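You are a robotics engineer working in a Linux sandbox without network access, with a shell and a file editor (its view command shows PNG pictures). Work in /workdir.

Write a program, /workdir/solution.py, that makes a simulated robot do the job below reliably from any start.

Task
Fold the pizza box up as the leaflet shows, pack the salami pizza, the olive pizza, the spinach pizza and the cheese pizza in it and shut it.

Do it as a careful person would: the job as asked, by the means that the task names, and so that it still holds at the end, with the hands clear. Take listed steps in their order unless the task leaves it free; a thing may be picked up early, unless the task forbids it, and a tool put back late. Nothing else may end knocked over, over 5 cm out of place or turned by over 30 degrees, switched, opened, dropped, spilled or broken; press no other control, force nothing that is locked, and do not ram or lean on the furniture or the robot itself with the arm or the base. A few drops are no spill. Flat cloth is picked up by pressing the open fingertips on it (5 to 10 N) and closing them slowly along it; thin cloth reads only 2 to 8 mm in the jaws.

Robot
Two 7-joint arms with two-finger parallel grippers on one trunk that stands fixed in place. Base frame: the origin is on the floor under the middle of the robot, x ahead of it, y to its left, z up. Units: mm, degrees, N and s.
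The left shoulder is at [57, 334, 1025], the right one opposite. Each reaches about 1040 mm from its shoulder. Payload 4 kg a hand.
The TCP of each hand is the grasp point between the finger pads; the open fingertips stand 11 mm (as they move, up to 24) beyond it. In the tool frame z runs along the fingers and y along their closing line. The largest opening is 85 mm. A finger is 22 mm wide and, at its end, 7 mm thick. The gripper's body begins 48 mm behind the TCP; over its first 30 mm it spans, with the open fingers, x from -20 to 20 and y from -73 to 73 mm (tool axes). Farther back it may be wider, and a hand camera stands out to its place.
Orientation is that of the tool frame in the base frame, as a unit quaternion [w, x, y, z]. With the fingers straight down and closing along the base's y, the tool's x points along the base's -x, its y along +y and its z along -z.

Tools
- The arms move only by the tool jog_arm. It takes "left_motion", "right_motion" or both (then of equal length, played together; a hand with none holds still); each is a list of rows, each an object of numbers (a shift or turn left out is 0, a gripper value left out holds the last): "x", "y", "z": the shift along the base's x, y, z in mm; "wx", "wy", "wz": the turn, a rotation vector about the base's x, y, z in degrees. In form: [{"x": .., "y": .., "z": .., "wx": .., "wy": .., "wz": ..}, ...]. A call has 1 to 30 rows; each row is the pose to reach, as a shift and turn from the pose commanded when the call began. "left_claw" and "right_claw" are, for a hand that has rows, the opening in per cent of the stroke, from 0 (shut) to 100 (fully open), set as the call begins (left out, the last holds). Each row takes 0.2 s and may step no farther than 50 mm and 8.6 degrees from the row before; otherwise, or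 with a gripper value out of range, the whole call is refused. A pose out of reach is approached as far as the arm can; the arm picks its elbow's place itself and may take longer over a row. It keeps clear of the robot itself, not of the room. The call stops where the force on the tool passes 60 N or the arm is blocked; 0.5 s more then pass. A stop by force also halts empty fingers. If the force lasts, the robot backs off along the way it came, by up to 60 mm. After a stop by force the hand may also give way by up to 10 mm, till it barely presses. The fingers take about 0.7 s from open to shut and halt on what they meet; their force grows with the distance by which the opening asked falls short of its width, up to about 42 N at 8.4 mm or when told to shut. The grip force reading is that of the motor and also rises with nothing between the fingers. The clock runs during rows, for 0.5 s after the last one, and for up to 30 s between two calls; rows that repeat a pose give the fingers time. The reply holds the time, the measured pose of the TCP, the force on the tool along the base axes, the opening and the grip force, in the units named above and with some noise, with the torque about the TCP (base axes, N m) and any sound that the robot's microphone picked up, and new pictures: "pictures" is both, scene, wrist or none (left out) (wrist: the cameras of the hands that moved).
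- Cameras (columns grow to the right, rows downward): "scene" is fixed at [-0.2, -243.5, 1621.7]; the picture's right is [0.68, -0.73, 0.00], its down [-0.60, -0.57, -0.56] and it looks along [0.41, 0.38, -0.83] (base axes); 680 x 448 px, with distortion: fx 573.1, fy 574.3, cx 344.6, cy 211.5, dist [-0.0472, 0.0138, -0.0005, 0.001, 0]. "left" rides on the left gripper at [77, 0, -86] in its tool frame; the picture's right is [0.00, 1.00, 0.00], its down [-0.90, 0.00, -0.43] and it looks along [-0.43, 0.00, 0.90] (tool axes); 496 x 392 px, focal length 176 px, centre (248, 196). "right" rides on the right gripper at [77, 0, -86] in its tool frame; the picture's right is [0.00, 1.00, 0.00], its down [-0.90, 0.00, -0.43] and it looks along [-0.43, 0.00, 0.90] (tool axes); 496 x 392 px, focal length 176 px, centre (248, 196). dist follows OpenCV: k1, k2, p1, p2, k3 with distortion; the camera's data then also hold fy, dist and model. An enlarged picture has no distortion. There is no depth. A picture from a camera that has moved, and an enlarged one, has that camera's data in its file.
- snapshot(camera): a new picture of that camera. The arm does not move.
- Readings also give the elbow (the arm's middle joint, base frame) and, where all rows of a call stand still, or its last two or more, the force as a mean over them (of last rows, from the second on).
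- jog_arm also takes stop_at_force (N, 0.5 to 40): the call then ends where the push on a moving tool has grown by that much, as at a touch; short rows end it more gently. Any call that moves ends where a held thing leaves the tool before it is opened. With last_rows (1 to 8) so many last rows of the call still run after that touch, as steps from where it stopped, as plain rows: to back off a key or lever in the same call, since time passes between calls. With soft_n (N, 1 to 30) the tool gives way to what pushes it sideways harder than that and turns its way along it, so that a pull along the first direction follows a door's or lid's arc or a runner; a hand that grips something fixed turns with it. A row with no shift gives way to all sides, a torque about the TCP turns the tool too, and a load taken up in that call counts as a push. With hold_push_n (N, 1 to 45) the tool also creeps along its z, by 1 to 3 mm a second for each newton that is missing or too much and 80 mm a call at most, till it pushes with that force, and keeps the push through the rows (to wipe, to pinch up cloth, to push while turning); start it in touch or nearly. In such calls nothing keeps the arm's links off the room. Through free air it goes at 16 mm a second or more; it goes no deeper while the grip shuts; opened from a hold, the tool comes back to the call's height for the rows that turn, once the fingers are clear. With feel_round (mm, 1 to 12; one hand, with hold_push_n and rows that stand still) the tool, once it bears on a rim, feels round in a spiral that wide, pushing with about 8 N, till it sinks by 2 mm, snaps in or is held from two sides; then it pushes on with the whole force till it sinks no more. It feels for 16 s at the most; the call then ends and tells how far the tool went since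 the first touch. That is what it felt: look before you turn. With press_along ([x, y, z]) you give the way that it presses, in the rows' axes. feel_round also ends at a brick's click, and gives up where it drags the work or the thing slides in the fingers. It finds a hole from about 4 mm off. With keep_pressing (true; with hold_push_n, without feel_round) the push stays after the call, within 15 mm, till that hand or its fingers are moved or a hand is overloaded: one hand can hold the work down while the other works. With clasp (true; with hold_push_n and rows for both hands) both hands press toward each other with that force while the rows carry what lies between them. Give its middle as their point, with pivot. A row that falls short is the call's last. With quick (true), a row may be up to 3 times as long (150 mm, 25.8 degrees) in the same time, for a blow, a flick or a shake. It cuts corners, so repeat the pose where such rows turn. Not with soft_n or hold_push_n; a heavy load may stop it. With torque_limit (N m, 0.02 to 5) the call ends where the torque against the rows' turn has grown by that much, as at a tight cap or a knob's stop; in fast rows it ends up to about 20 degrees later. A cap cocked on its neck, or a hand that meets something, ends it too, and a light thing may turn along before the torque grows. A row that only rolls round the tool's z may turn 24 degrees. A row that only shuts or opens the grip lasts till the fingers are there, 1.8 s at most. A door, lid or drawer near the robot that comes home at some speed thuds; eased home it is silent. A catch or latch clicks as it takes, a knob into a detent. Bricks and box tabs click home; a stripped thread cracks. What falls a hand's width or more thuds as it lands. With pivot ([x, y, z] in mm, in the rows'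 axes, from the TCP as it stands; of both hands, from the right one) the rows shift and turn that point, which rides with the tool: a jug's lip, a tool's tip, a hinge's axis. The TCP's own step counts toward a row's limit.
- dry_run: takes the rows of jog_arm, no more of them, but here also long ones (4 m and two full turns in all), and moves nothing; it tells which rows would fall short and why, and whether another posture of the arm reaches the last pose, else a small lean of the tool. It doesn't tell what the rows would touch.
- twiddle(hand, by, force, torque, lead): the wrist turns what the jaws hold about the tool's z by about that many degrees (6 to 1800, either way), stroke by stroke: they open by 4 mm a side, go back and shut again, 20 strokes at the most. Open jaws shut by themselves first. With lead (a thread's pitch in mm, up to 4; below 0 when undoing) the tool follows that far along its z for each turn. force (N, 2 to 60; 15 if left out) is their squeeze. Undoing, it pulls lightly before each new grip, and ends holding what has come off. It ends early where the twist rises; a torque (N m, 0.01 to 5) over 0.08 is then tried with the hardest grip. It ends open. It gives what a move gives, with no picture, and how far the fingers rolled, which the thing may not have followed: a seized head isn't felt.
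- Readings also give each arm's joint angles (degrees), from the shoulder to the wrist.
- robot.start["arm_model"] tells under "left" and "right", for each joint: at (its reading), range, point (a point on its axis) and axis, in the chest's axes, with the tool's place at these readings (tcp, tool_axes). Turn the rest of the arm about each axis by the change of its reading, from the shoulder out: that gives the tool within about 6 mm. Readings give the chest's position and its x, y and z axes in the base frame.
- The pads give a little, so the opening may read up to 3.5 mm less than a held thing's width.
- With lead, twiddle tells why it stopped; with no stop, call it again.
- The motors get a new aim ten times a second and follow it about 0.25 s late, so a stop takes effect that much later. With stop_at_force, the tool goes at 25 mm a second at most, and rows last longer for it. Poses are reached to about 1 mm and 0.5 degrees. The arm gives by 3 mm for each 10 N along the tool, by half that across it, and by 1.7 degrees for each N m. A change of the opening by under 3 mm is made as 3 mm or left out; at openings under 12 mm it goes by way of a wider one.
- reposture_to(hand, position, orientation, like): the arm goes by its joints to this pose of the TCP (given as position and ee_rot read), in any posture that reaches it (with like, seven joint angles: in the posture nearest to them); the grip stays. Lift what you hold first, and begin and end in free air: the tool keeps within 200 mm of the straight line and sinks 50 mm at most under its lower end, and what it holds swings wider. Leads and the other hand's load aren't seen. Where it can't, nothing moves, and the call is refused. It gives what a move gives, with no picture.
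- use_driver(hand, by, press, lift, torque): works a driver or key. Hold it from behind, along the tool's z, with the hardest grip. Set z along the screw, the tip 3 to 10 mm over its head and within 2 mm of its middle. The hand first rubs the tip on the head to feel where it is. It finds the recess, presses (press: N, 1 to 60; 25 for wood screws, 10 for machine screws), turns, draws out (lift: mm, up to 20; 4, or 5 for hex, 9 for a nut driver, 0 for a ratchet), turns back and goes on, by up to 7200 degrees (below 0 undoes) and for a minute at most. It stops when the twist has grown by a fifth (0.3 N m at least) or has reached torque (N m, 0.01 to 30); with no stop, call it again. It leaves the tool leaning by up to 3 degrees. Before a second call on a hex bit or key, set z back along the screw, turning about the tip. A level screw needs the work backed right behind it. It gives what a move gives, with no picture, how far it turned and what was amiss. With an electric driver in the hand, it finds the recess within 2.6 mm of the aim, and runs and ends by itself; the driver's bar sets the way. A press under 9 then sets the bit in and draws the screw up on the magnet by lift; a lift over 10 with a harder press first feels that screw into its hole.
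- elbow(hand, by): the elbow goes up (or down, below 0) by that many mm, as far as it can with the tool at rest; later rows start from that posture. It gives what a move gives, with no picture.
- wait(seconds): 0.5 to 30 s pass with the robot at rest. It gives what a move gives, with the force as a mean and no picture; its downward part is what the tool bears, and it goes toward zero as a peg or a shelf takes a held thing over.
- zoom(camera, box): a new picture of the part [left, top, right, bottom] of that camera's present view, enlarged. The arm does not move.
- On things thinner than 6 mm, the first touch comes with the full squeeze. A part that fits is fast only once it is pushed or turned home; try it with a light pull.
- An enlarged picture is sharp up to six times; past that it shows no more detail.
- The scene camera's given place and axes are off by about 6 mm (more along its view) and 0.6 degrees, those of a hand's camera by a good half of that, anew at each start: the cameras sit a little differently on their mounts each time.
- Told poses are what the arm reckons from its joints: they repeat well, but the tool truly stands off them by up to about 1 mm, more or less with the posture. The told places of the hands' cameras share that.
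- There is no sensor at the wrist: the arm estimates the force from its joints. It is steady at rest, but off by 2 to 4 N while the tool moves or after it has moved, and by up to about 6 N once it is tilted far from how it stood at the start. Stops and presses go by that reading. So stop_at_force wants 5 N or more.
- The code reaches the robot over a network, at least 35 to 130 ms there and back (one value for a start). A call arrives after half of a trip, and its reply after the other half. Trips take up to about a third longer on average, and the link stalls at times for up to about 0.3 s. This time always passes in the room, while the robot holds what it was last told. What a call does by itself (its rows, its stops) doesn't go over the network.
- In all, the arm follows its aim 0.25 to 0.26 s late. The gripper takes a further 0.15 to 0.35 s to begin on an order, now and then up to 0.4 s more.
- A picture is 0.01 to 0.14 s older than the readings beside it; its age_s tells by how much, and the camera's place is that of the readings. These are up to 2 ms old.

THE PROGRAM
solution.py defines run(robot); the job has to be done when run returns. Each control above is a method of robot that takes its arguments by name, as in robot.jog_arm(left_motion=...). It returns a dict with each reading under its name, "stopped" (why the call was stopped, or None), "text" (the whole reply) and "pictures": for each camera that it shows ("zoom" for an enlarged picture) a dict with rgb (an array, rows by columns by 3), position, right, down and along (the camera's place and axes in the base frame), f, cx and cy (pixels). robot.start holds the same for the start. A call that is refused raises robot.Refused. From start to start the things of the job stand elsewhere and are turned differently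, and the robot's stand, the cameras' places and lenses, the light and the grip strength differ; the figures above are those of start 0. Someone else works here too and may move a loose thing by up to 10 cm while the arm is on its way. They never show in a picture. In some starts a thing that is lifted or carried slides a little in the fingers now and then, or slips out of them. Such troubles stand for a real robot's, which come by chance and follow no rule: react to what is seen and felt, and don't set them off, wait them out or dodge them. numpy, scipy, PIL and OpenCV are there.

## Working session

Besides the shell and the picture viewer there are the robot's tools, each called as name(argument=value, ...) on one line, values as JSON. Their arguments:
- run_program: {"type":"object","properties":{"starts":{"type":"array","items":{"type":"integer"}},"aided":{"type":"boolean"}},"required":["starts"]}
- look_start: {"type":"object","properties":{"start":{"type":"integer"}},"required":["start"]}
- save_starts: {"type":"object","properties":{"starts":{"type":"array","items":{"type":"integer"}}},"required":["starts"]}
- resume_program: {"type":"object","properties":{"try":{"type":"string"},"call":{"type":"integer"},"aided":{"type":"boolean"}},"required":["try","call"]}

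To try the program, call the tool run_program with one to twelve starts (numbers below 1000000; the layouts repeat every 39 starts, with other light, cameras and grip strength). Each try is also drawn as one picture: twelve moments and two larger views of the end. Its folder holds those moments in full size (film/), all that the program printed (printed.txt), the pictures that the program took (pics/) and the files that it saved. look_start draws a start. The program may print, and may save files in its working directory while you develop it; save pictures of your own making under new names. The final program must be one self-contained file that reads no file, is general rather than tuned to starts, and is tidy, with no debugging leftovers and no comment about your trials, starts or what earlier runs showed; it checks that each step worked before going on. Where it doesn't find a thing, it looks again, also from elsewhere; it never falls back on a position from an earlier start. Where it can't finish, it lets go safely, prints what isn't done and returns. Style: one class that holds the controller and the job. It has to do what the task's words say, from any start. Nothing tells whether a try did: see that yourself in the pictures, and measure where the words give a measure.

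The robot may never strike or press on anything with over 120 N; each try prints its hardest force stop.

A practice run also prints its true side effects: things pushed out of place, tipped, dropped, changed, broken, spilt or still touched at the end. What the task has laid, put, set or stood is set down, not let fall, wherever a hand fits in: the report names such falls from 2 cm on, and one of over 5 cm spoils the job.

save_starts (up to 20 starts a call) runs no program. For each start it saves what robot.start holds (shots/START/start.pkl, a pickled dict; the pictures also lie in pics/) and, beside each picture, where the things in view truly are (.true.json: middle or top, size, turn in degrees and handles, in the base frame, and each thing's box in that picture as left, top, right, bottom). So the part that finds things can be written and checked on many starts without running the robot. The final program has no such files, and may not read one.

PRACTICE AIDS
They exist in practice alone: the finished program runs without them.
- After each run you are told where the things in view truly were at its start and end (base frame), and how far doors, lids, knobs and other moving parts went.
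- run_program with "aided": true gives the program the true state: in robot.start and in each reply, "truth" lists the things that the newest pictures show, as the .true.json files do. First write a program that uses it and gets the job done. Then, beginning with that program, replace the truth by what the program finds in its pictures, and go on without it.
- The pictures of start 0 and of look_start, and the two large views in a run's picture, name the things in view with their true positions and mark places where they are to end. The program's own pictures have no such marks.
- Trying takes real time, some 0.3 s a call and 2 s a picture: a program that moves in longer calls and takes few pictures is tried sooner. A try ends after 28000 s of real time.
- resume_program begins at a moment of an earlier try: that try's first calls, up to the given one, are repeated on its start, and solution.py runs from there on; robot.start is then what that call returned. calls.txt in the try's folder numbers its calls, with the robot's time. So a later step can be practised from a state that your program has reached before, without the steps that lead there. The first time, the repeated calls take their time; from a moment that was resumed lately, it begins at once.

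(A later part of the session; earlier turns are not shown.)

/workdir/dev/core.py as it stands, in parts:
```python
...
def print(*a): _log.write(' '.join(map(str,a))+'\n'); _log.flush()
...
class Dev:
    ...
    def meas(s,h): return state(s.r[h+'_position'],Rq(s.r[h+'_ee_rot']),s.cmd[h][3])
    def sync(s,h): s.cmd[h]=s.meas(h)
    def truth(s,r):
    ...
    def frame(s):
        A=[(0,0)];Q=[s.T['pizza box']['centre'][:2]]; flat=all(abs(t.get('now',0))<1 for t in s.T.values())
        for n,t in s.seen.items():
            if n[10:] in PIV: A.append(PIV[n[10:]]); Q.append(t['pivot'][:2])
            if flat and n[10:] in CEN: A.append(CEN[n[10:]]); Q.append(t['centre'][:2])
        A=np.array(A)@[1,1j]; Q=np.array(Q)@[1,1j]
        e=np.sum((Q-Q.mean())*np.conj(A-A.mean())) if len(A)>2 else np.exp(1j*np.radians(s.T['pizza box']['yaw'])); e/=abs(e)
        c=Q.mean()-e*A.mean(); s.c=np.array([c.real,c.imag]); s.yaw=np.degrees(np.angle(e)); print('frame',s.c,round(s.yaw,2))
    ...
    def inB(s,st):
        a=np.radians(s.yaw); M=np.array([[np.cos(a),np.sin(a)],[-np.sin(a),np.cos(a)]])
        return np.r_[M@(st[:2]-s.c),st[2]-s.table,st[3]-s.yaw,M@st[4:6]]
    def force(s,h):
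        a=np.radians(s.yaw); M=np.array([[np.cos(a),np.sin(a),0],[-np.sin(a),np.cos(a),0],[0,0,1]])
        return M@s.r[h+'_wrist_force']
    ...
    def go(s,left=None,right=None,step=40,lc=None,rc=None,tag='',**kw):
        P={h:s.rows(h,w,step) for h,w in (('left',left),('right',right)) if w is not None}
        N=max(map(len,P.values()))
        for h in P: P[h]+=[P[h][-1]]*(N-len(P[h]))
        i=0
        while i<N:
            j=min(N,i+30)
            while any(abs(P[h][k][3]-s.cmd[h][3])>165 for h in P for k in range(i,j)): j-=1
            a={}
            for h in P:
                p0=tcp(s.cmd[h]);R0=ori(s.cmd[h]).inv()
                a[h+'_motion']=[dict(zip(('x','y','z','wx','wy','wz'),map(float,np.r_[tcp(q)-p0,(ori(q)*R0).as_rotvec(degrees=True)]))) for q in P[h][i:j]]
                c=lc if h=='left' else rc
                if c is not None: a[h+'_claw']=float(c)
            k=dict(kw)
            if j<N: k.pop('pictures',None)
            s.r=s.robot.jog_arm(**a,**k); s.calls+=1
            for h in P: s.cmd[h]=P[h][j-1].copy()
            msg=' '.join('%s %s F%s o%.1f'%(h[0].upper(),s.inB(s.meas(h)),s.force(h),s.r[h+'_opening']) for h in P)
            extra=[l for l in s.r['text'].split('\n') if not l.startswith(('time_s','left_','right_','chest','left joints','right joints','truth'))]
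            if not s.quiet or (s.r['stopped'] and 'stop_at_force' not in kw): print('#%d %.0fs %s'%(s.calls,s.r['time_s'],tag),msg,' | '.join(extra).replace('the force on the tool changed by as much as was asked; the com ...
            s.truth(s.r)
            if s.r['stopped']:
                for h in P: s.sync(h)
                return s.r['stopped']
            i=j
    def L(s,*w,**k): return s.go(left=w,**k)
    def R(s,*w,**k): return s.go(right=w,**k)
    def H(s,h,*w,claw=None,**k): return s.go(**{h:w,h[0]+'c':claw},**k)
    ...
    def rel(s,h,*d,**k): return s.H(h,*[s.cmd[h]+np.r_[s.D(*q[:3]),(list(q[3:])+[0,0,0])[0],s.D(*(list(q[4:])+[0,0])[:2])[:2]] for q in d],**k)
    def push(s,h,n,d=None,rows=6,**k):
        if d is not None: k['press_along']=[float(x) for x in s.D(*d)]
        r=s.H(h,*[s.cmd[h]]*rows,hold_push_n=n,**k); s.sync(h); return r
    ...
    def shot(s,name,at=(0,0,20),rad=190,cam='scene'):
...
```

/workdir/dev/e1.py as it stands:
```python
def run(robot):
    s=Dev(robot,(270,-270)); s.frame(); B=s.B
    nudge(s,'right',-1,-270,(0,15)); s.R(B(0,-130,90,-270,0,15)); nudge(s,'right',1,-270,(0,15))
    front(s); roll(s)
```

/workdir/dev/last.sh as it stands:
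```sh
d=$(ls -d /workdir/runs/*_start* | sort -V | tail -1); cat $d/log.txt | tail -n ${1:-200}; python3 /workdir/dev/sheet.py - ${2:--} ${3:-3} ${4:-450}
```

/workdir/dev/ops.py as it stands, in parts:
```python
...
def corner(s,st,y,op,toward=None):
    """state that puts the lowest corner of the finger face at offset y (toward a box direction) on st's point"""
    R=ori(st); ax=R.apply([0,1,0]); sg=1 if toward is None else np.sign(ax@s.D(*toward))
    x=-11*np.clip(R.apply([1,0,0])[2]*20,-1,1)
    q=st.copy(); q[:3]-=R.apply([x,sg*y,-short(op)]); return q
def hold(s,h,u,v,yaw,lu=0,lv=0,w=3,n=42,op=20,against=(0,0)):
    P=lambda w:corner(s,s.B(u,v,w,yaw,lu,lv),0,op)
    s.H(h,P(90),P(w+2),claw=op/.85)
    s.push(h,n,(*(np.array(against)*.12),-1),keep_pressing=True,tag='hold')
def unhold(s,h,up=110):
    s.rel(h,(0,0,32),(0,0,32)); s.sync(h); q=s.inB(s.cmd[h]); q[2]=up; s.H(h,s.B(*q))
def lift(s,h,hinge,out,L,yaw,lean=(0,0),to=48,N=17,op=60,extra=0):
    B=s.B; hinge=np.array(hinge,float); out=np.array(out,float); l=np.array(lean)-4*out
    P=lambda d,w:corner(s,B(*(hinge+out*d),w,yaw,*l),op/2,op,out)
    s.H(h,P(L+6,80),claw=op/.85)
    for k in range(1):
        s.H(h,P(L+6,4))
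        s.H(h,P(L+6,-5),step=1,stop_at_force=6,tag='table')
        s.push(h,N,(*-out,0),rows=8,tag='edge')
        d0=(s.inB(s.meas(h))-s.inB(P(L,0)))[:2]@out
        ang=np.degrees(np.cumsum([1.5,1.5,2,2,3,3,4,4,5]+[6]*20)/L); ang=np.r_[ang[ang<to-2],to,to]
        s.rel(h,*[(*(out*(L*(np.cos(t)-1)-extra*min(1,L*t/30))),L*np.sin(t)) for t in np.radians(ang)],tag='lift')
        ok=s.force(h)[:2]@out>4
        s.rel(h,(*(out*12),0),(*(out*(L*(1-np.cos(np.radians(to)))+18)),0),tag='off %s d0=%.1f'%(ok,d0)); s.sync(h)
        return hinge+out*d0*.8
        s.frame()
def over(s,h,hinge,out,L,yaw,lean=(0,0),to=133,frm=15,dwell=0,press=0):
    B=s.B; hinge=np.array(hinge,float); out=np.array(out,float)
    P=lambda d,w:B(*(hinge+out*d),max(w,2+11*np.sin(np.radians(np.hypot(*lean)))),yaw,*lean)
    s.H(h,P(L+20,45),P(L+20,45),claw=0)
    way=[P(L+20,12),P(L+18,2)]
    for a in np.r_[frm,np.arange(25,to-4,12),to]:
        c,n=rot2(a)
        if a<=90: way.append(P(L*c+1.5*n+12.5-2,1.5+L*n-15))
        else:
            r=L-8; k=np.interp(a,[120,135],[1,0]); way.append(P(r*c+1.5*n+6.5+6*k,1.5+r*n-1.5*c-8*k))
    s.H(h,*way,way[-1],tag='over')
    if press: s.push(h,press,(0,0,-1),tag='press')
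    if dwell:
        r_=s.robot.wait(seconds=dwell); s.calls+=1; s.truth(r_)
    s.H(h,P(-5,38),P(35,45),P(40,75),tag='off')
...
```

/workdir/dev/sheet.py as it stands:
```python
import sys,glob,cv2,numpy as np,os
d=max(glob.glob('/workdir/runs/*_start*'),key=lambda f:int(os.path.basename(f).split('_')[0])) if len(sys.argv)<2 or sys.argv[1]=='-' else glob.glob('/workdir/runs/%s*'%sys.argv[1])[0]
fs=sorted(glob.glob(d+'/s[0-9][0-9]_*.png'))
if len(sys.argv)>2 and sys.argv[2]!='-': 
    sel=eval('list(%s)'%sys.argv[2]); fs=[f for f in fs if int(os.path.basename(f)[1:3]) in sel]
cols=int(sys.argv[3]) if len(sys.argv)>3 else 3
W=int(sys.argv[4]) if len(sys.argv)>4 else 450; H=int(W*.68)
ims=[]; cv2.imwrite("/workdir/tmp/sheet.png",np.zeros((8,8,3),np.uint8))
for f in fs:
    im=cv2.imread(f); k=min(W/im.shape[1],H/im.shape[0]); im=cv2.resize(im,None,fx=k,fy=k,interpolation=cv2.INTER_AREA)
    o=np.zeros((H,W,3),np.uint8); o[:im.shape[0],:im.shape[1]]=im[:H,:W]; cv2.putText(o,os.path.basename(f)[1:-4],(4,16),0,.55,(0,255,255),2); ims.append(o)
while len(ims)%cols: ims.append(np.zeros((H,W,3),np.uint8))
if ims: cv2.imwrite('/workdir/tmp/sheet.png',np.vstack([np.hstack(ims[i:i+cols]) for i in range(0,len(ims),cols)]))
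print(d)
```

```bash
cd /workdir && cat runs/027_start18/log.txt | cut -c1-190 | head -40; grep -n "table\|edge" runs/02[3-6]_start18/log.txt | cut -c1-150
```

```text
      T: box [415.0, 120.0, 741.0] yaw 11.0 tilt 0 Lfront_ear=78.5 Lback_ear=80.7 Rback_ear=76.2 Lside=79.8 Rside=78.7 Rfront_ear=79.1
      T: Lfront_ear=78.4
frame [414.6 119.6] 11.07
#1 127s nudge R [-103.9  -49.4   29.2 -269.7   -0.3   15.1] F[-3.2  3.3  1.3] o0.0 
      T: Lside=92.0 Lfront_ear=78.3
#2 128s  R [-124.9  -49.6   84.5 -270.     0.1   15.1] F[ 0.7  2.4 -1.8] o0.0 
      T: Lside=86.7
#3 130s  R [  -0.5 -130.    89.  -269.9   -0.3   15.2] F[-0.1  3.5 -1.7] o0.0 
#4 134s nudge R [ 104.4  -49.7   29.8 -270.1    0.3   15.1] F[ 2.5  3.8 -1.9] o0.0 
      T: box [415.0, 119.0, 741.0] yaw 11.0 tilt 0 Rside=92.0
#5 135s  R [ 124.4  -49.9   84.3 -269.9   -0.1   14.9] F[ 1.7  3.5 -5.2] o0.0 
      T: Rside=84.8
#6 140s  R [  50.7 -139.2  105.6 -109.3    0.1    5.8] F[ 1.2  3.  -1.2] o0.0 
#7 143s  R [  -0.6 -199.5  118.6   -0.     0.3    0.2] F[-0.8  3.8 -1.9] o0.0 
#8 145s  R [  -0.4 -172.2   75.6   -0.     0.     3.9] F[-0.1  2.5 -3.7] o60.0 
#9 146s  R [  -0.5 -172.5   -0.5   -0.    -0.1    3.9] F[-0.3  2.3 -1.5] o60.0 
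#10 148s table R [  -0.5 -172.    -3.1   -0.     0.     3.8] F[ 1.1  1.7 -1.3] o60.0 stopped in row 7 (right hand): touch
#11 150s edge R [   1.3 -140.2   -1.1    0.1   -0.     3.5] F[-1.  -1.9  5.5] o60.8 
#12 154s lift R [  -0.  -109.    41.6    0.1    0.     4. ] F[ 0.3  2.6 -0.9] o60.0 
#13 154s off False d0=-26.4 R [  -0.6 -156.1   42.1    0.2    0.     4.1] F[-2.7  3.1 -0.8] o60.0 
frame [414.8 119.2] 11.01
#14 156s  R [ -44.  -245.1   48.2   -0.2    0.2   -0.3] F[-0.1  2.  -1. ] o42.0 
#15 158s up R [ -44.6 -140.6   69.    -0.2    0.1   -0.4] F[-1.6  0.2 -1.8] o42.0 
#16 160s a-6 75 R [ -44.8 -123.    70.4   -0.2    0.     9.6] F[-1.9  3.4 -2.1] o42.0 
#17 160s a10 73 R [ -44.  -105.7   64.9   -0.1    0.2   17.8] F[ 1.3  4.1 -1.1] o42.0 
#18 161s a22 68 R [-45.1 -92.8  57.8  -0.1  -0.2  23.8] F[-0.1  4.1 -3.8] o42.0 
#19 162s a29 61 R [-45.1 -86.   50.1  -0.2  -0.1  25.8] F[ 1.1  3.8 -2. ] o42.0 
#20 163s a32 54 R [-44.9 -83.   43.3  -0.2  -0.2  25.7] F[ 1.3  3.1 -2.6] o42.0 
      T: Lfront_ear=82.4
#21 164s a33 46 R [-44.3 -81.7  35.9  -0.1   0.   24.1] F[ 2.5  5.5 -2.9] o42.0 
      T: Lfront_ear=83.5 Lside=86.5
#22 164s a33 38 R [-45.  -83.3  29.9  -0.1   0.2  17.9] F[ 2.5  2.7 -0.4] o42.0 
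      T: Lfront_ear=81.7 Lside=86.1
#23 166s a32 30 R [-44.  -85.4  24.8  -0.1   0.1  10. ] F[-2.3  2.6 -0.2] o42.0 
      T: Lfront_ear=79.3 Lside=85.8
#24 166s a31 24 R [-45.1 -86.6  20.7   0.   -0.1   2.8] F[-0.2  0.4 -2.8] o42.4 
      T: Lfront_ear=78.5 Lside=85.6
#25 168s close R [-45.  -88.   18.9  -0.1  -0.2   0. ] F[-1.4  2.5 -0.6] o30.4 
      T: Lfront_ear=83.0 Lside=85.5
#26 169s close R [-44.2 -91.1  19.4  -0.1   0.1  -0.2] F[-1.3  3.1 -1.5] o19.2 
runs/023_start18/log.txt:7:#5 134s table R [  -0.  -172.3   -3.     0.2    0.1    4.1] F[ 0.7  4.1 -1.7] o60.0 stopped in row 8 (right hand): touch
runs/023_start18/log.txt:8:#6 136s edge R [   1.4 -166.1   -4.    -0.2   -0.1    2.8] F[ -2.1 -14.5  -1.9] o61.9 
runs/025_start18/log.txt:9:#7 16s table R [-115.7  -22.8    0.2 -270.1    4.1   15. ] F[ 0.6  2.6 -1.6] o59.2 stopped in row 7 (right hand): touch
runs/025_start18/log.txt:10:#8 19s edge R [-102.3  -24.6   -1.1 -269.7    2.6   14.6] F[-11.4   2.8   1.5] o60.8 
runs/025_start18/log.txt:55:#35 102s table L [115.7  22.6  -0.  270.2  -3.4 -15. ] F[ 1.4 -1.3  0.1] o59.2 stopped in row 9 (left hand): touch
runs/025_start18/log.txt:56:#36 105s edge L [109.1  23.9   2.2 270.   -2.7 -14.8] F[16.5 -0.4 -0.4] o60.8 
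runs/026_start18/log.txt:9:#7 17s table R [-114.7  -23.1   -0.  -270.     3.9   15.2] F[-0.5  3.6 -3.1] o59.2 stopped in row 8 (right hand): touch
runs/026_start18/log.txt:10:#8 20s edge R [-102.9  -24.3   -1.2 -269.7    2.5   14.9] F[-11.6   0.7   0. ] o60.8 
runs/026_start18/log.txt:35:#23 60s table L [116.4  23.8  -0.1 269.9  -3.4 -14.9] F[ 0.5 -1.1  0.6] o59.2 stopped in row 9 (left hand): touch
runs/026_start18/log.txt:36:#24 62s edge L [109.2  24.7   1.5 269.9  -2.6 -15. ] F[16.5 -1.3 -1.2] o60.8 
runs/026_start18/log.txt:81:#49 136s table R [  -0.5 -172.8   -3.1    0.1    0.     4. ] F[-0.5  1.3 -1.3] o60.0 stopped in row 8 (right hand): touch
runs/026_start18/log.txt:82:#50 139s edge R [   1.1 -167.1   -4.    -0.4   -0.1    2.5] F[ -2.3 -14.8  -0.6] o61.9 
```

```bash
cd /workdir && python3 - <<'E'
import re
s=open('dev/ops.py').read()
a=s.index('def lift('); b=s.index('def over(')
s=s[:a]+'''def lift(s,h,hinge,out,L,yaw,lean=(0,0),to=48,N=17,op=60,extra=0):
    B=s.B; hinge=np.array(hinge,float); out=np.array(out,float); l=np.array(lean)-4*out
    P=lambda d,w:corner(s,B(*(hinge+out*d),w,yaw,*l),op/2,op,out)
    s.H(h,P(L+6,80),claw=op/.85)
    for k in range(3):
        s.H(h,P(L+6,4))
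        s.H(h,P(L+6,-5),step=1,stop_at_force=6,tag='table')
        s.push(h,N-2*k,(*-out,-.15),rows=8,tag='edge')
        d0=(s.inB(s.meas(h))-s.inB(P(L,0)))[:2]@out
        if d0<-11:
            s.rel(h,(0,0,15),(*(out*(10-d0)),15),tag='missed %.1f'%d0); s.sync(h); continue
        ang=np.degrees(np.cumsum([1.5,1.5,2,2,3,3,4,4,5]+[6]*20)/L); ang=np.r_[ang[ang<to-2],to,to]
        s.rel(h,*[(*(out*(L*(np.cos(t)-1)-extra*min(1,L*t/30))),L*np.sin(t)) for t in np.radians(ang)],tag='lift')
        ok=s.force(h)[:2]@out>4
        s.rel(h,(*(out*12),0),(*(out*(L*(1-np.cos(np.radians(to)))+18)),0),tag='off %s d0=%.1f'%(ok,d0)); s.sync(h)
        return hinge+out*d0*.8
'''+s[b:]
open('dev/ops.py','w').write(s)
E
cat dev/core.py dev/ops.py dev/e1.py > solution.py; grep -n . runs/027_start18/calls.txt | sed -n 50,56p | cut -c1-120
```

```text
50:50 134.6 s jog_arm
51:51 139.6 s jog_arm
52:52 143.2 s jog_arm
53:53 144.7 s jog_arm
54:54 145.8 s jog_arm
55:55 147.8 s jog_arm
56:56 150.0 s jog_arm
```

resume_program(try="026_start18", call=44, aided=true)

```text
start 18: the program ran to its end; ended at 188 s after 42 calls; force stops 0; side effects: none; picture: runs/028_start18/film.png
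truly, at the start (base frame, mm): pizza box middle [409.0, 117.0, 741.0], turned 10.0 degrees; salami pizza middle [366.0, -270.0, 760.0], turned -94.0 degrees; pizza box inside top [408.0, 119.0, 743.0], turned 10.0 degrees; olive pizza middle [367.0, -186.0, 760.0], turned -92.0 degrees; spinach pizza middle [480.0, -272.0, 760.0], turned -90.0 degrees; cheese pizza middle [481.0, -188.0, 760.0], turned -88.0 degrees; pizza box front wall middle [430.0, -2.0, 741.0], turned to -0.0 degrees (shut 90.0, open 0.0); pizza box wall top middle [435.0, -29.0, 741.0], turned to -0.0 degrees (shut 90.0, open 0.0); pizza box right front ear middle [544.0, 17.0, 741.0], turned to -0.0 degrees (shut 90.0, open 0.0); serving board middle [423.0, -229.0, 745.0], turned -91.0 degrees; pizza box right side middle [523.0, 138.0, 741.0], turned to 0.0 degrees (shut 90.0, open 0.0); pizza box inner wall middle [440.0, -55.0, 741.0], turned to 0.0 degrees (shut 90.0, open 0.0); green shaker lid middle [670.0, -200.0, 820.0], turned -90.0 degrees; pizza box left front ear middle [317.0, -24.0, 741.0], turned to -0.0 degrees (shut 90.0, open 0.0); pizza box left side middle [295.0, 96.0, 741.0], turned to 0.0 degrees (shut 90.0, open 0.0); leaflet middle [717.0, 64.0, 873.0], turned -86.0 degrees
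truly, at the end (base frame, mm): pizza box middle [415.0, 123.0, 742.0], turned 11.0 degrees; salami pizza middle [366.0, -270.0, 760.0], turned -94.0 degrees; pizza box inside top [415.0, 124.0, 743.0], turned 11.0 degrees; olive pizza middle [367.0, -186.0, 760.0], turned -92.0 degrees; spinach pizza middle [480.0, -272.0, 760.0], turned -90.0 degrees; cheese pizza middle [481.0, -188.0, 760.0], turned -88.0 degrees; pizza box inner wall middle [435.0, 19.0, 795.0], turned to 72.6 degrees (shut 90.0, open 0.0); pizza box wall top middle [439.0, -2.0, 783.0], turned to 32.8 degrees (shut 90.0, open 0.0); pizza box left front ear middle [370.0, 17.0, 767.0], turned to 84.7 degrees (shut 90.0, open 0.0); pizza box front wall middle [436.0, 13.0, 760.0], turned to 51.7 degrees (shut 90.0, open 0.0); pizza box right front ear middle [497.0, 40.0, 768.0], turned to 83.2 degrees (shut 90.0, open 0.0); pizza box left side middle [324.0, 105.0, 766.0], turned to 86.6 degrees (shut 90.0, open 0.0); pizza box right side middle [507.0, 140.0, 766.0], turned to 84.8 degrees (shut 90.0, open 0.0); pizza box left back ear middle [332.0, 206.0, 767.0], turned to 80.6 degrees (shut 90.0, open 0.0); leaflet middle [717.0, 64.0, 873.0], turned -86.0 degrees; pizza box right back ear middle [463.0, 233.0, 768.0], turned to 76.1 degrees (shut 90.0, open 0.0)
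truly, parts that move: pizza box front wall turns from 90 (shut) to 0 (open) degrees: -0 at the start, -0 to 91.3 on the way, 51.7 at the end; pizza box wall top turns from 90 (shut) to 0 (open) degrees: -0 at the start, -0 to 61.2 on the way, 32.8 at the end; pizza box right front ear turns from 90 (shut) to 0 (open) degrees: -0 at the start, -16.3 to 144.8 on the way, 83.2 at the end; pizza box right side turns from 90 (shut) to 0 (open) degrees: 0 at the start, 0 to 141.9 on the way, 84.8 at the end; pizza box inner wall turns from 90 (shut) to 0 (open) degrees: 0 at the start, 0 to 122.6 on the way, 72.6 at the end; pizza box left front ear turns from 90 (shut) to 0 (open) degrees: -0 at the start, -24.7 to 146 on the way, 84.7 at the end; pizza box left side turns from 90 (shut) to 0 (open) degrees: 0 at the start, 0 to 144.9 on the way, 86.6 at the end; pizza box back wall turns from 90 (shut) to 0 (open) degrees: -0 at the start, -0 to -0 on the way, 0 at the end
```

```bash
cd /workdir && sh dev/last.sh 100 | cut -c1-190 | tail -n +12
```

```text
      T: Rside=84.8
#6 141s  R [  50.5 -138.8  104.8 -109.3    0.1    6.1] F[-0.8  2.1 -1.4] o0.0 
#7 145s  R [  -0.4 -199.8  118.9    0.1   -0.1    0. ] F[-0.2  2.3 -2.4] o0.0 
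#8 146s  R [   0.2 -172.3   75.    -0.     0.1    3.9] F[ 0.8  3.4 -0.1] o60.0 
#9 148s  R [  -0.  -172.9    0.7    0.2    0.     4.1] F[ 0.6  1.2 -2.4] o60.0 
#10 150s table R [  -0.2 -172.9   -3.     0.1    0.     4. ] F[-1.8  1.1 -0.3] o60.0 stopped in row 6 (right hand): touch
#11 152s edge R [   0.9 -167.1   -4.4   -0.4   -0.1    2.5] F[ -2.6 -13.8   6.3] o62.4 
      T: wall_top=-0.0
#12 156s lift R [   1.1 -128.9   41.7   -0.     0.1    3.3] F[-3.5 -3.1  6.2] o61.2 
      T: inner_wall=70.5 wall_top=11.6
#13 157s off False d0=0.5 R [   0.  -173.3   39.1    0.2    0.1    4.3] F[-0.3  1.4 -2. ] o60.0 
      T: inner_wall=33.1 wall_top=1.8 front_wall=0.7
frame [415.  119.4] 11.2
#14 158s  R [ -45.  -245.1   49.2    0.1    0.1   -0.4] F[-0.2 -0.9 -1.9] o42.0 
#15 161s up R [ -45.3 -141.6   70.    -0.1   -0.    -0.5] F[-2.   0.1 -2. ] o42.0 
      T: inner_wall=60.4 wall_top=11.0 Lfront_ear=81.9 front_wall=52.4 Lside=82.8 Rside=82.5 Rfront_ear=81.7
#16 162s a-6 75 R [ -44.5 -123.4   71.    -0.     0.2    9.9] F[-2.8 -0.5 -1.4] o42.4 
      T: inner_wall=54.7 wall_top=9.3 Lfront_ear=84.5 front_wall=65.3 Lside=81.9 Rside=81.3 Rfront_ear=84.3
#17 163s a10 73 R [ -44.6 -106.2   66.     0.1    0.2   17.9] F[ 2.4  1.1 -1.2] o42.4 
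      T: inner_wall=55.8 wall_top=9.4 Lfront_ear=87.0 front_wall=76.9 Rside=81.1 Rfront_ear=86.8
#18 164s a22 68 R [-44.8 -92.8  59.1   0.1   0.2  23.9] F[2.3 3.6 0.7] o42.4 
      T: inner_wall=55.5 Lfront_ear=89.3 front_wall=88.5 Rfront_ear=89.3
#19 164s a29 61 R [-44.8 -86.1  52.1  -0.1   0.4  25.9] F[2.7 0.5 1.1] o42.4 
      T: wall_top=12.1 Lfront_ear=91.6 inner_wall=63.3 front_wall=90.7 Rfront_ear=91.5
#20 165s a32 54 R [-44.6 -83.2  45.5  -0.1   0.4  26. ] F[2.3 0.8 0.1] o42.4 
      T: Lfront_ear=95.4 wall_top=14.7 inner_wall=73.8 front_wall=91.1 Lside=81.8 Rside=81.0 Rfront_ear=94.7
#21 166s a33 46 R [-44.6 -81.9  39.3  -0.2   0.2  24.3] F[0.6 3.6 3.1] o42.8 
      T: Lfront_ear=96.7 wall_top=15.5 inner_wall=86.3 front_wall=91.3 Rfront_ear=95.8
#22 167s a33 38 R [-44.6 -82.5  34.1  -0.2   0.2  18.2] F[2.2 2.4 4.1] o42.8 
      T: Lfront_ear=92.3 wall_top=13.8 inner_wall=100.6 front_wall=90.7 Lside=82.2 Rside=82.2 Rfront_ear=92.4
#23 168s a32 30 R [-45.2 -83.3  28.7  -0.    0.2  10.4] F[1.  4.8 5.7] o42.8 
      T: Lfront_ear=90.7 wall_top=13.3 inner_wall=108.9 front_wall=90.4 Lside=82.6 Rside=82.6 Rfront_ear=90.7
#24 168s a31 24 R [-44.9 -83.8  27.3   0.2   0.    3.9] F[-2.1  3.1 10.9] o42.8 
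      T: Lfront_ear=90.9 wall_top=15.9 inner_wall=110.7 front_wall=90.6 Lside=83.1 Rside=83.1 Rfront_ear=90.9
#25 170s close R [-44.8 -83.   26.5   0.1   0.3   0.2] F[-4.5  5.1 10. ] o33.1 
      T: Lfront_ear=89.5 inner_wall=114.1 wall_top=20.6 front_wall=89.4 Lside=83.9 Rside=83.9 Rfront_ear=89.5
#26 171s close R [-44.9 -87.   26.5  -0.1   0.2   0.6] F[-1.7  4.6 10.6] o24.8 
      T: wall_top=27.8 inner_wall=117.6 front_wall=89.5 Lside=85.1 Rside=85.1
#27 172s close R [-44.9 -90.2  26.6  -0.1   0.2   0.1] F[-2.   3.4 11. ] o18.4 
      T: Lfront_ear=89.6 wall_top=37.2 inner_wall=119.9 front_wall=89.8 Lside=86.3 Rside=86.3 Rfront_ear=89.6
#28 174s  L [ -3.3  24.7  24.7 270.   -0.8 -29.9] F[ 1.5 -1.4 -1.1] o19.2 stopped in row 2 (left hand): the held thing left the tool; the commanded pose is now the measured one
      T: Lfront_ear=89.9 wall_top=44.2 inner_wall=122.4 front_wall=90.4 Lside=87.2 Rside=87.2 Rfront_ear=89.9
#29 175s  L [ -2.8  25.3  90.5 270.1  -0.6 -29.9] F[ 1.6 -0.6 -0.3] o19.2 
      T: box [415.0, 119.0, 742.0] yaw 11.0 tilt 0 wall_top=44.3 inner_wall=122.3
#30 177s  L [ 60.5 -91.9  61.9 269.8 -20.    0. ] F[ 0.9 -0.6  0.4] o0.0 
      T: wall_top=44.4 inner_wall=122.6 Lside=87.4 Rside=87.4
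#31 shot 1 roll
#32 180s top L [ 60.8 -92.3  54.3 269.8 -19.9  -0.2] F[-3.6  3.6 24.6] o0.0 
      T: box [416.0, 120.0, 742.0] yaw 11.0 tilt 1 Lfront_ear=89.6 wall_top=54.9 inner_wall=115.8 Rfront_ear=89.6 front_wall=89.8 Lside=87.7 Rside=87.7
#33 182s close R [-44.7 -94.3  24.9  -0.5   0.1  -0.5] F[-2.1 -1.9 -0.9] o9.2 
      T: box [416.0, 120.0, 743.0] yaw 11.0 tilt 1 Lfront_ear=90.0 wall_top=58.9 inner_wall=120.5 Rfront_ear=90.0 front_wall=90.5 Rside=87.9 Lside=87.9
#34 shot 2 roll
      T: inner_wall=120.4
#35 shot 3 roll
      T: wall_top=59.0
#36 184s  R [-45.1 -92.2  25.   -0.1  -0.3   0.1] F[ 0.1  3.5 -1. ] o34.0 
      T: box [417.0, 120.0, 742.0] yaw 11.0 tilt 0 Lfront_ear=89.3 wall_top=60.9 inner_wall=87.6 Rfront_ear=89.3 front_wall=87.1
#37 186s  R [-45.8 -92.2 103.8  -0.1  -0.2   0. ] F[-2.2  1.7 -1.2] o34.0 
      T: box [416.0, 119.0, 742.0] yaw 11.0 tilt 0 Rfront_ear=89.2 wall_top=61.2 inner_wall=73.4 front_wall=85.3 Lfront_ear=89.2 Rside=87.8 Lside=87.8
#38 187s  L [ 59.2 -91.5  71.8 269.8 -19.9   0.1] F[ 0.1 -0.7 -0.3] o0.0 
      T: box [415.0, 123.0, 742.0] yaw 11.0 tilt 0 Rfront_ear=83.2 inner_wall=72.6 wall_top=32.8 front_wall=51.7 Lfront_ear=84.7 Rside=84.8 Lside=86.6 Rback_ear=76.1 Lback_ear=80.6
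#39 188s  L [ 59.9 -91.9 150.  269.9 -19.8  -0. ] F[ 1.5 -1.4  0.3] o0.0 
#40 shot 4 end
#41 shot 5 end
/workdir/runs/028_start18
```

```bash
cd /workdir && python3 dev/sheet.py - - 2 700
```

```text
/workdir/runs/028_start18
```

View /workdir/tmp/sheet.png

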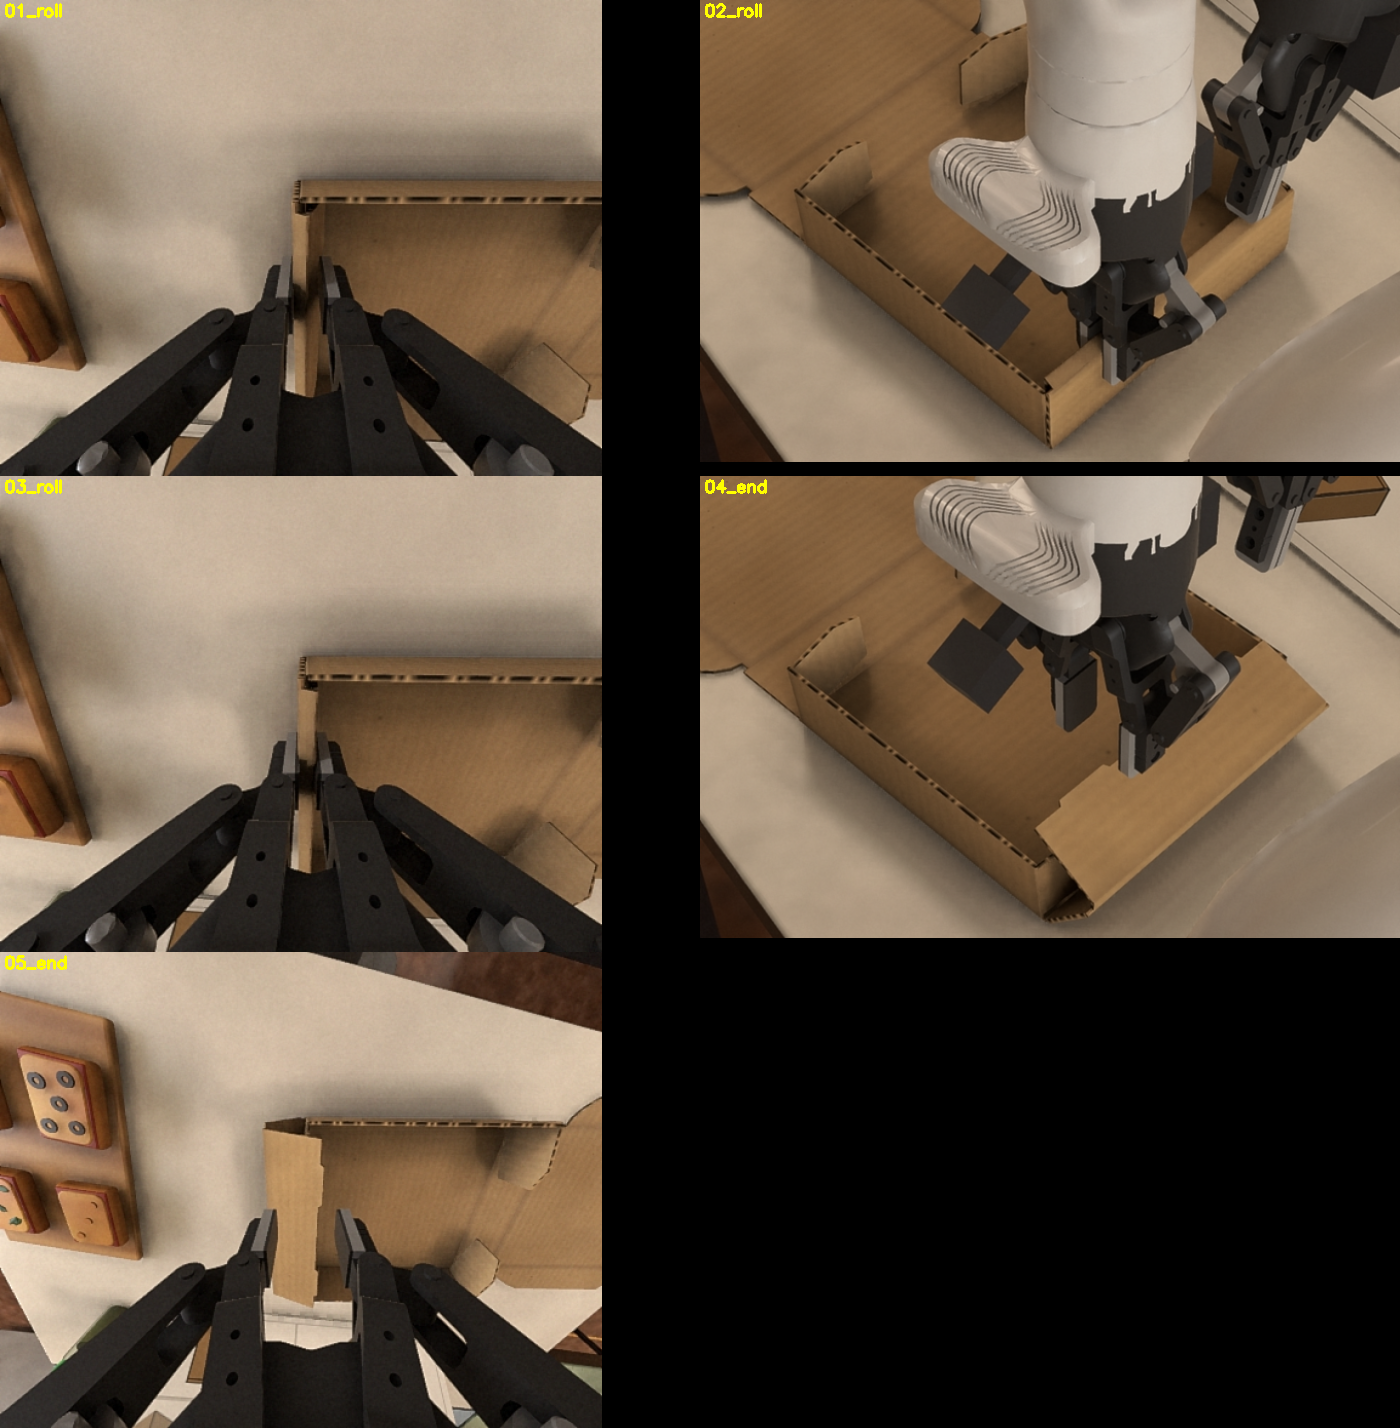

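```bash
cd /workdir && sed -i "s/'%s %s F%s o%.1f'%(h\[0\].upper(),s.inB(s.meas(h)),s.force(h),s.r\[h+'_opening'\])/'%s %s F%s o%.1f g%.0f'%(h[0].upper(),s.inB(s.meas(h)),s.force(h),s.r[h+'_opening'],s.r[h+'_grip_force'])/" dev/core.py && sed -n 66,76p runs/028_start18/calls.txt && cat > dev/e1.py <<'E'
def run(robot):
    s=Dev(robot,(270,0)); s.frame(); B=s.B; U=-45
    def W(t):
        s.r=robot.wait(seconds=t); s.calls+=1; print('wait',[l for l in s.r['text'].split('\n') if not l.startswith(('time_s','left_','right_','chest','truth'))]); s.truth(s.r)
    Q=lambda c,w:B(U,-96.6+c,w,0)
    s.R(Q(9,20),Q(9,14),Q(9,14),rc=26/.85,tag='lower')
    s.R(Q(7,8),Q(6,6),Q(6,6),tag='lower')
    s.R(Q(4,6),Q(4,6),Q(4,6),rc=14/.85,tag='close')
    unhold(s,'left',90)
    s.L(B(60,-40,90,270,-20,0),B(60,-92,80,270,-20,0),B(60,-92,62,270,-20,0),lc=0)
    s.push('left',25,(0,0,-1),rows=6,keep_pressing=True,tag='top')
    s.push('left',45,(0,0,-1),rows=10,keep_pressing=True,tag='top')
    W(5)
    s.R(Q(3.3,6),Q(3.3,6),Q(3.3,6),rc=0,tag='close')
    s.R(Q(3.3,6),Q(3.3,6),Q(3.3,6),rc=13/.85,tag='open')
    s.R(Q(3.3,16),Q(3.3,16),Q(3.3,16),tag='up')
    s.R(Q(3.3,16),Q(3.3,16),Q(3.3,16),rc=0,tag='close')
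    s.push('right',40,(0,0,-1),rows=8,tag='drag')
    s.shot('roll'); s.shot('roll',cam='right')
    q=s.cmd['right']; s.R(q,q,q,rc=40); s.rel('right',(0,0,80)); unhold(s,'left',150); s.shot('end'); s.shot('end',cam='right')
E
cat dev/core.py dev/ops.py dev/e1.py > solution.py
```

```text
66 166.0 s jog_arm
67 166.8 s jog_arm
68 167.8 s jog_arm
69 168.5 s jog_arm
70 169.7 s jog_arm
71 170.9 s jog_arm
72 172.1 s jog_arm
73 173.6 s jog_arm
74 174.6 s jog_arm
75 177.1 s jog_arm
76 177.2 s snapshot
```

resume_program(try="028_start18", call=69, aided=true)

```text
start 18: the program ran to its end; ended at 204 s after 23 calls; force stops 0; side effects: none; picture: runs/029_start18/film.png
truly, at the start (base frame, mm): pizza box middle [409.0, 117.0, 741.0], turned 10.0 degrees; salami pizza middle [366.0, -270.0, 760.0], turned -94.0 degrees; pizza box inside top [408.0, 119.0, 743.0], turned 10.0 degrees; olive pizza middle [367.0, -186.0, 760.0], turned -92.0 degrees; spinach pizza middle [480.0, -272.0, 760.0], turned -90.0 degrees; cheese pizza middle [481.0, -188.0, 760.0], turned -88.0 degrees; pizza box front wall middle [430.0, -2.0, 741.0], turned to -0.0 degrees (shut 90.0, open 0.0); pizza box wall top middle [435.0, -29.0, 741.0], turned to -0.0 degrees (shut 90.0, open 0.0); pizza box right front ear middle [544.0, 17.0, 741.0], turned to -0.0 degrees (shut 90.0, open 0.0); serving board middle [423.0, -229.0, 745.0], turned -91.0 degrees; pizza box right side middle [523.0, 138.0, 741.0], turned to 0.0 degrees (shut 90.0, open 0.0); pizza box inner wall middle [440.0, -55.0, 741.0], turned to 0.0 degrees (shut 90.0, open 0.0); green shaker lid middle [670.0, -200.0, 820.0], turned -90.0 degrees; pizza box left front ear middle [317.0, -24.0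, 741.0], turned to -0.0 degrees (shut 90.0, open 0.0); pizza box left side middle [295.0, 96.0, 741.0], turned to 0.0 degrees (shut 90.0, open 0.0); leaflet middle [717.0, 64.0, 873.0], turned -86.0 degrees
truly, at the end (base frame, mm): pizza box middle [417.0, 120.0, 742.0], turned 10.0 degrees; salami pizza middle [366.0, -270.0, 760.0], turned -94.0 degrees; pizza box inside top [417.0, 122.0, 743.0], turned 10.0 degrees; olive pizza middle [367.0, -186.0, 760.0], turned -92.0 degrees; spinach pizza middle [480.0, -272.0, 760.0], turned -90.0 degrees; cheese pizza middle [481.0, -188.0, 760.0], turned -88.0 degrees; pizza box wall top middle [432.0, 28.0, 789.0], turned to 92.6 degrees (shut 90.0, open 0.0); pizza box left front ear middle [371.0, 18.0, 766.0], turned to 89.6 degrees (shut 90.0, open 0.0); pizza box front wall middle [433.0, 25.0, 766.0], turned to 89.4 degrees (shut 90.0, open 0.0); pizza box inner wall middle [432.0, 32.0, 766.0], turned to 86.5 degrees (shut 90.0, open 0.0); pizza box left side middle [327.0, 105.0, 766.0], turned to 89.7 degrees (shut 90.0, open 0.0); pizza box right side middle [507.0, 136.0, 766.0], turned to 89.7 degrees (shut 90.0, open 0.0); pizza box left back ear middle [337.0, 206.0, 766.0], turned to 80.6 degrees (shut 90.0, open 0.0); leaflet middle [717.0, 64.0, 873.0], turned -86.0 degrees; pizza box right back ear middle [465.0, 230.0, 766.0], turned to 76.1 degrees (shut 90.0, open 0.0); pizza box back wall middle [397.0, 239.0, 742.0], turned to -0.0 degrees (shut 90.0, open 0.0)
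truly, parts that move: pizza box front wall turns from 90 (shut) to 0 (open) degrees: -0 at the start, -0 to 91.3 on the way, 89.4 at the end; pizza box wall top turns from 90 (shut) to 0 (open) degrees: -0 at the start, -0 to 94.1 on the way, 92.6 at the end; pizza box right front ear turns from 90 (shut) to 0 (open) degrees: -0 at the start, -0 to 95.8 on the way, 89.7 at the end; pizza box right side turns from 90 (shut) to 0 (open) degrees: 0 at the start, 0 to 92 on the way, 89.7 at the end; pizza box inner wall turns from 90 (shut) to 0 (open) degrees: 0 at the start, 0 to 123.7 on the way, 86.5 at the end; pizza box left front ear turns from 90 (shut) to 0 (open) degrees: -0 at the start, -0 to 96.7 on the way, 89.6 at the end; pizza box left side turns from 90 (shut) to 0 (open) degrees: 0 at the start, 0 to 92 on the way, 89.7 at the end; pizza box back wall turns from 90 (shut) to 0 (open) degrees: 0 at the start, -2.3 to 0 on the way, -0 at the end
```

```bash
cd /workdir && sh dev/last.sh 100 | cut -c1-190
```

```text
      T: box [415.0, 119.0, 741.0] yaw 11.0 tilt 0 Lfront_ear=90.9 wall_top=15.9 inner_wall=110.7 front_wall=90.6 Lback_ear=80.7 Rback_ear=76.2 Lside=83.1 Rside=83.1 Rfront_ear=90.9
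      T: wall_top=16.2
frame [415.2 119.2] 11.01
#1 171s lower R [-44.8 -84.8  18.9   0.    0.6  -0.2] F[-1.9  5.1 18. ] o29.2 g18 
      T: Lfront_ear=89.5 inner_wall=115.0 wall_top=31.8 front_wall=89.4 Lside=85.2 Rside=85.2 Rfront_ear=89.5
#2 173s lower R [-45.5 -87.    2.9   0.    0.3  -0.3] F[-1.3  4.9 -0.7] o25.6 g2 stopped in row 3 (right hand): the held thing left the tool; the commanded pose is now the measured one
      T: Lfront_ear=89.6 inner_wall=116.6 front_wall=89.6 wall_top=41.4 Lside=86.8 Rside=86.8 Rfront_ear=89.6
#3 175s close R [-44.7 -92.3   6.4   0.1  -0.1   0. ] F[-1.8  5.9 -0.9] o14.4 g7 stopped in row 3 (right hand): the held thing left the tool; the commanded pose is now the measured one
      T: Lfront_ear=89.9 inner_wall=123.7 front_wall=90.5 wall_top=48.1 Lside=87.5 Rside=87.5 Rfront_ear=89.9
#4 176s  L [ -3.2  25.1  24.7 270.2  -0.6 -30. ] F[ 1.8 -0.9 -0.5] o19.2 g0 stopped in row 2 (left hand): the held thing left the tool; the commanded pose is now the measured one
      T: box [415.0, 119.0, 742.0] yaw 11.0 tilt 0 inner_wall=121.8 wall_top=50.9 Lside=87.6 Rside=87.6
#5 177s  L [ -3.   25.6  89.6 270.2  -0.5 -29.9] F[ 2.5  0.  -1.3] o19.2 g0 
      T: inner_wall=121.6 wall_top=51.3
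#6 180s  L [ 59.8 -92.3  62.2 270.  -20.1  -0. ] F[ 0.7 -1.2  1. ] o0.0 g35 
      T: inner_wall=121.3 front_wall=90.4 wall_top=51.7 Lside=87.7 Rside=87.7
#7 181s top L [ 60.4 -93.   54.  269.9 -20.1  -0.3] F[-3.3  4.  25.6] o0.0 g34 
      T: box [415.0, 119.0, 743.0] yaw 11.0 tilt 1 Lfront_ear=89.7 inner_wall=118.5 front_wall=90.2 wall_top=55.3 Rfront_ear=89.7 Lside=87.8 back_wall=-1.2
#8 184s top L [ 60.5 -93.5  52.5 269.7 -20.3  -0.4] F[-6.9  6.9 44.6] o0.0 g34 
      T: box [416.0, 119.0, 743.0] yaw 11.0 tilt 1 Lfront_ear=89.6 inner_wall=105.0 front_wall=89.5 Rfront_ear=89.6 wall_top=70.2 Lside=88.3 Rside=88.3 back_wall=-1.3
wait []
      T: box [418.0, 118.0, 742.0] yaw 10.0 tilt 1 inner_wall=104.9 back_wall=-0.7
#10 191s close R [-43.8 -95.2   6.5  -0.5   0.2  -0.3] F[-0.8 -2.7 -0.1] o9.6 g39 
      T: box [418.0, 118.0, 742.0] yaw 10.0 tilt 0 inner_wall=106.0 front_wall=89.8 wall_top=74.4 Lside=88.5 Rside=88.5 back_wall=-0.3
#11 193s open R [-45.7 -94.3   6.5   0.    0.2  -0.3] F[-0.1 -0.6  1.5] o13.7 g2 heard: click, click
      T: box [419.0, 118.0, 744.0] yaw 10.0 tilt 2 inner_wall=90.0 front_wall=89.5 wall_top=90.5 Lside=89.2 Rside=89.2 back_wall=-1.9
#12 194s up R [-46.1 -94.1  15.6   0.1   0.2  -0.2] F[-1.1  0.9 -2.5] o13.2 g1 
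      T: box [419.0, 119.0, 744.0] yaw 10.0 tilt 1 wall_top=90.9 inner_wall=89.6 Lside=89.3 Rside=89.3 back_wall=-1.8
#13 196s close R [-45.3 -95.   16.   -0.8   0.3  -0. ] F[-1.7 -2.1 -0.6] o9.6 g45 
      T: box [419.0, 119.0, 742.0] yaw 10.0 tilt 0 wall_top=91.1 inner_wall=89.5 back_wall=-0.4
#14 198s drag R [-45.2 -95.   15.7  -0.7   0.5  -0.3] F[-10.6 -11.3  39.7] o9.6 g45 
      T: Lfront_ear=89.7 Rfront_ear=89.7 wall_top=92.9 front_wall=90.1 inner_wall=87.7 Lside=89.5 Rside=89.5 back_wall=-0.6
#15 shot 1 roll
      T: wall_top=93.0 Lside=89.6 Rside=89.6
#16 shot 2 roll
      T: wall_top=93.1 inner_wall=87.6
#17 201s  R [-45.  -95.1  15.9  -1.1   0.5   0.3] F[-1.6  1.  -1. ] o34.0 g0 
      T: box [420.0, 118.0, 746.0] yaw 10.0 tilt 3 Lfront_ear=89.6 wall_top=94.0 inner_wall=86.5 front_wall=89.4 Lside=89.7 Rside=89.7 back_wall=-2.3
#18 202s  R [-45.6 -93.6  75.7  -0.1   0.2  -0. ] F[-3.   0.6 -0.7] o34.0 g0 
      T: wall_top=94.1 inner_wall=86.4
#19 203s  L [ 60.  -92.4  56.4 269.9 -20.   -0.1] F[ 0.6 -1.1 -0.3] o0.0 g35 
      T: box [417.0, 120.0, 742.0] yaw 10.0 tilt 0 wall_top=92.6 inner_wall=86.5 Rback_ear=76.1 Lback_ear=80.6 back_wall=-0.0
#20 204s  L [ 59.6 -91.8 150.3 269.9 -19.9   0. ] F[ 0.4 -0.5  0.7] o0.0 g34 
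#21 shot 3 end
#22 shot 4 end
/workdir/runs/029_start18
```

```bash
cd /workdir
sed -n 86,92p runs/029_start18/calls.txt; cat > dev/e1.py <<'E'
def run(robot):
    s=Dev(robot,(270,0)); s.frame(); B=s.B
    s.go(left=[B(100,100,160,270,0,-15),B(110,290,120,270,0,-15)],right=[B(-45,-60,150,-90,0,30),B(0,120,150,-90,0,30)])
    hold(s,'right',0,190,-90,0,30)
    hg=lift(s,'left',(87.4,265),(1,0),39.8,270,(0,-15)); s.frame()
    over(s,'left',(87.4,265),(1,0),39.8,270,(0,-15),to=148,press=13,dwell=12)
    s.L(B(60,340,100,180,0,0))
    hg=lift(s,'left',(0,328),(0,1),40,180,(0,0)); s.frame()
    over(s,'left',(0,328),(0,1),40,180,(0,0),to=148,press=13,dwell=12)
    unhold(s,'right'); s.frame()
    s.shot('a',at=(0,200,20))
    s.go(left=[B(0,290,120,270,0,-30)],right=[B(-110,200,120,-90,0,20)])
    hold(s,'left',0,280,270,0,-30)
    hg=lift(s,'right',(-87.4,215),(-1,0),39.8,-90,(0,20)); s.frame()
    over(s,'right',(-87.4,215),(-1,0),39.8,-90,(0,20),to=148,press=13,dwell=12)
    unhold(s,'left',150); s.frame()
    s.shot('b',at=(0,200,20)); s.shot('b',cam='right'); s.shot('b',cam='left')
E
cat dev/core.py dev/ops.py dev/e1.py > solution.py
```

```text
86 197.9 s snapshot
87 200.8 s jog_arm
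88 201.9 s jog_arm
89 202.9 s jog_arm
90 204.1 s jog_arm
91 204.2 s zoom
92 204.3 s snapshot
```

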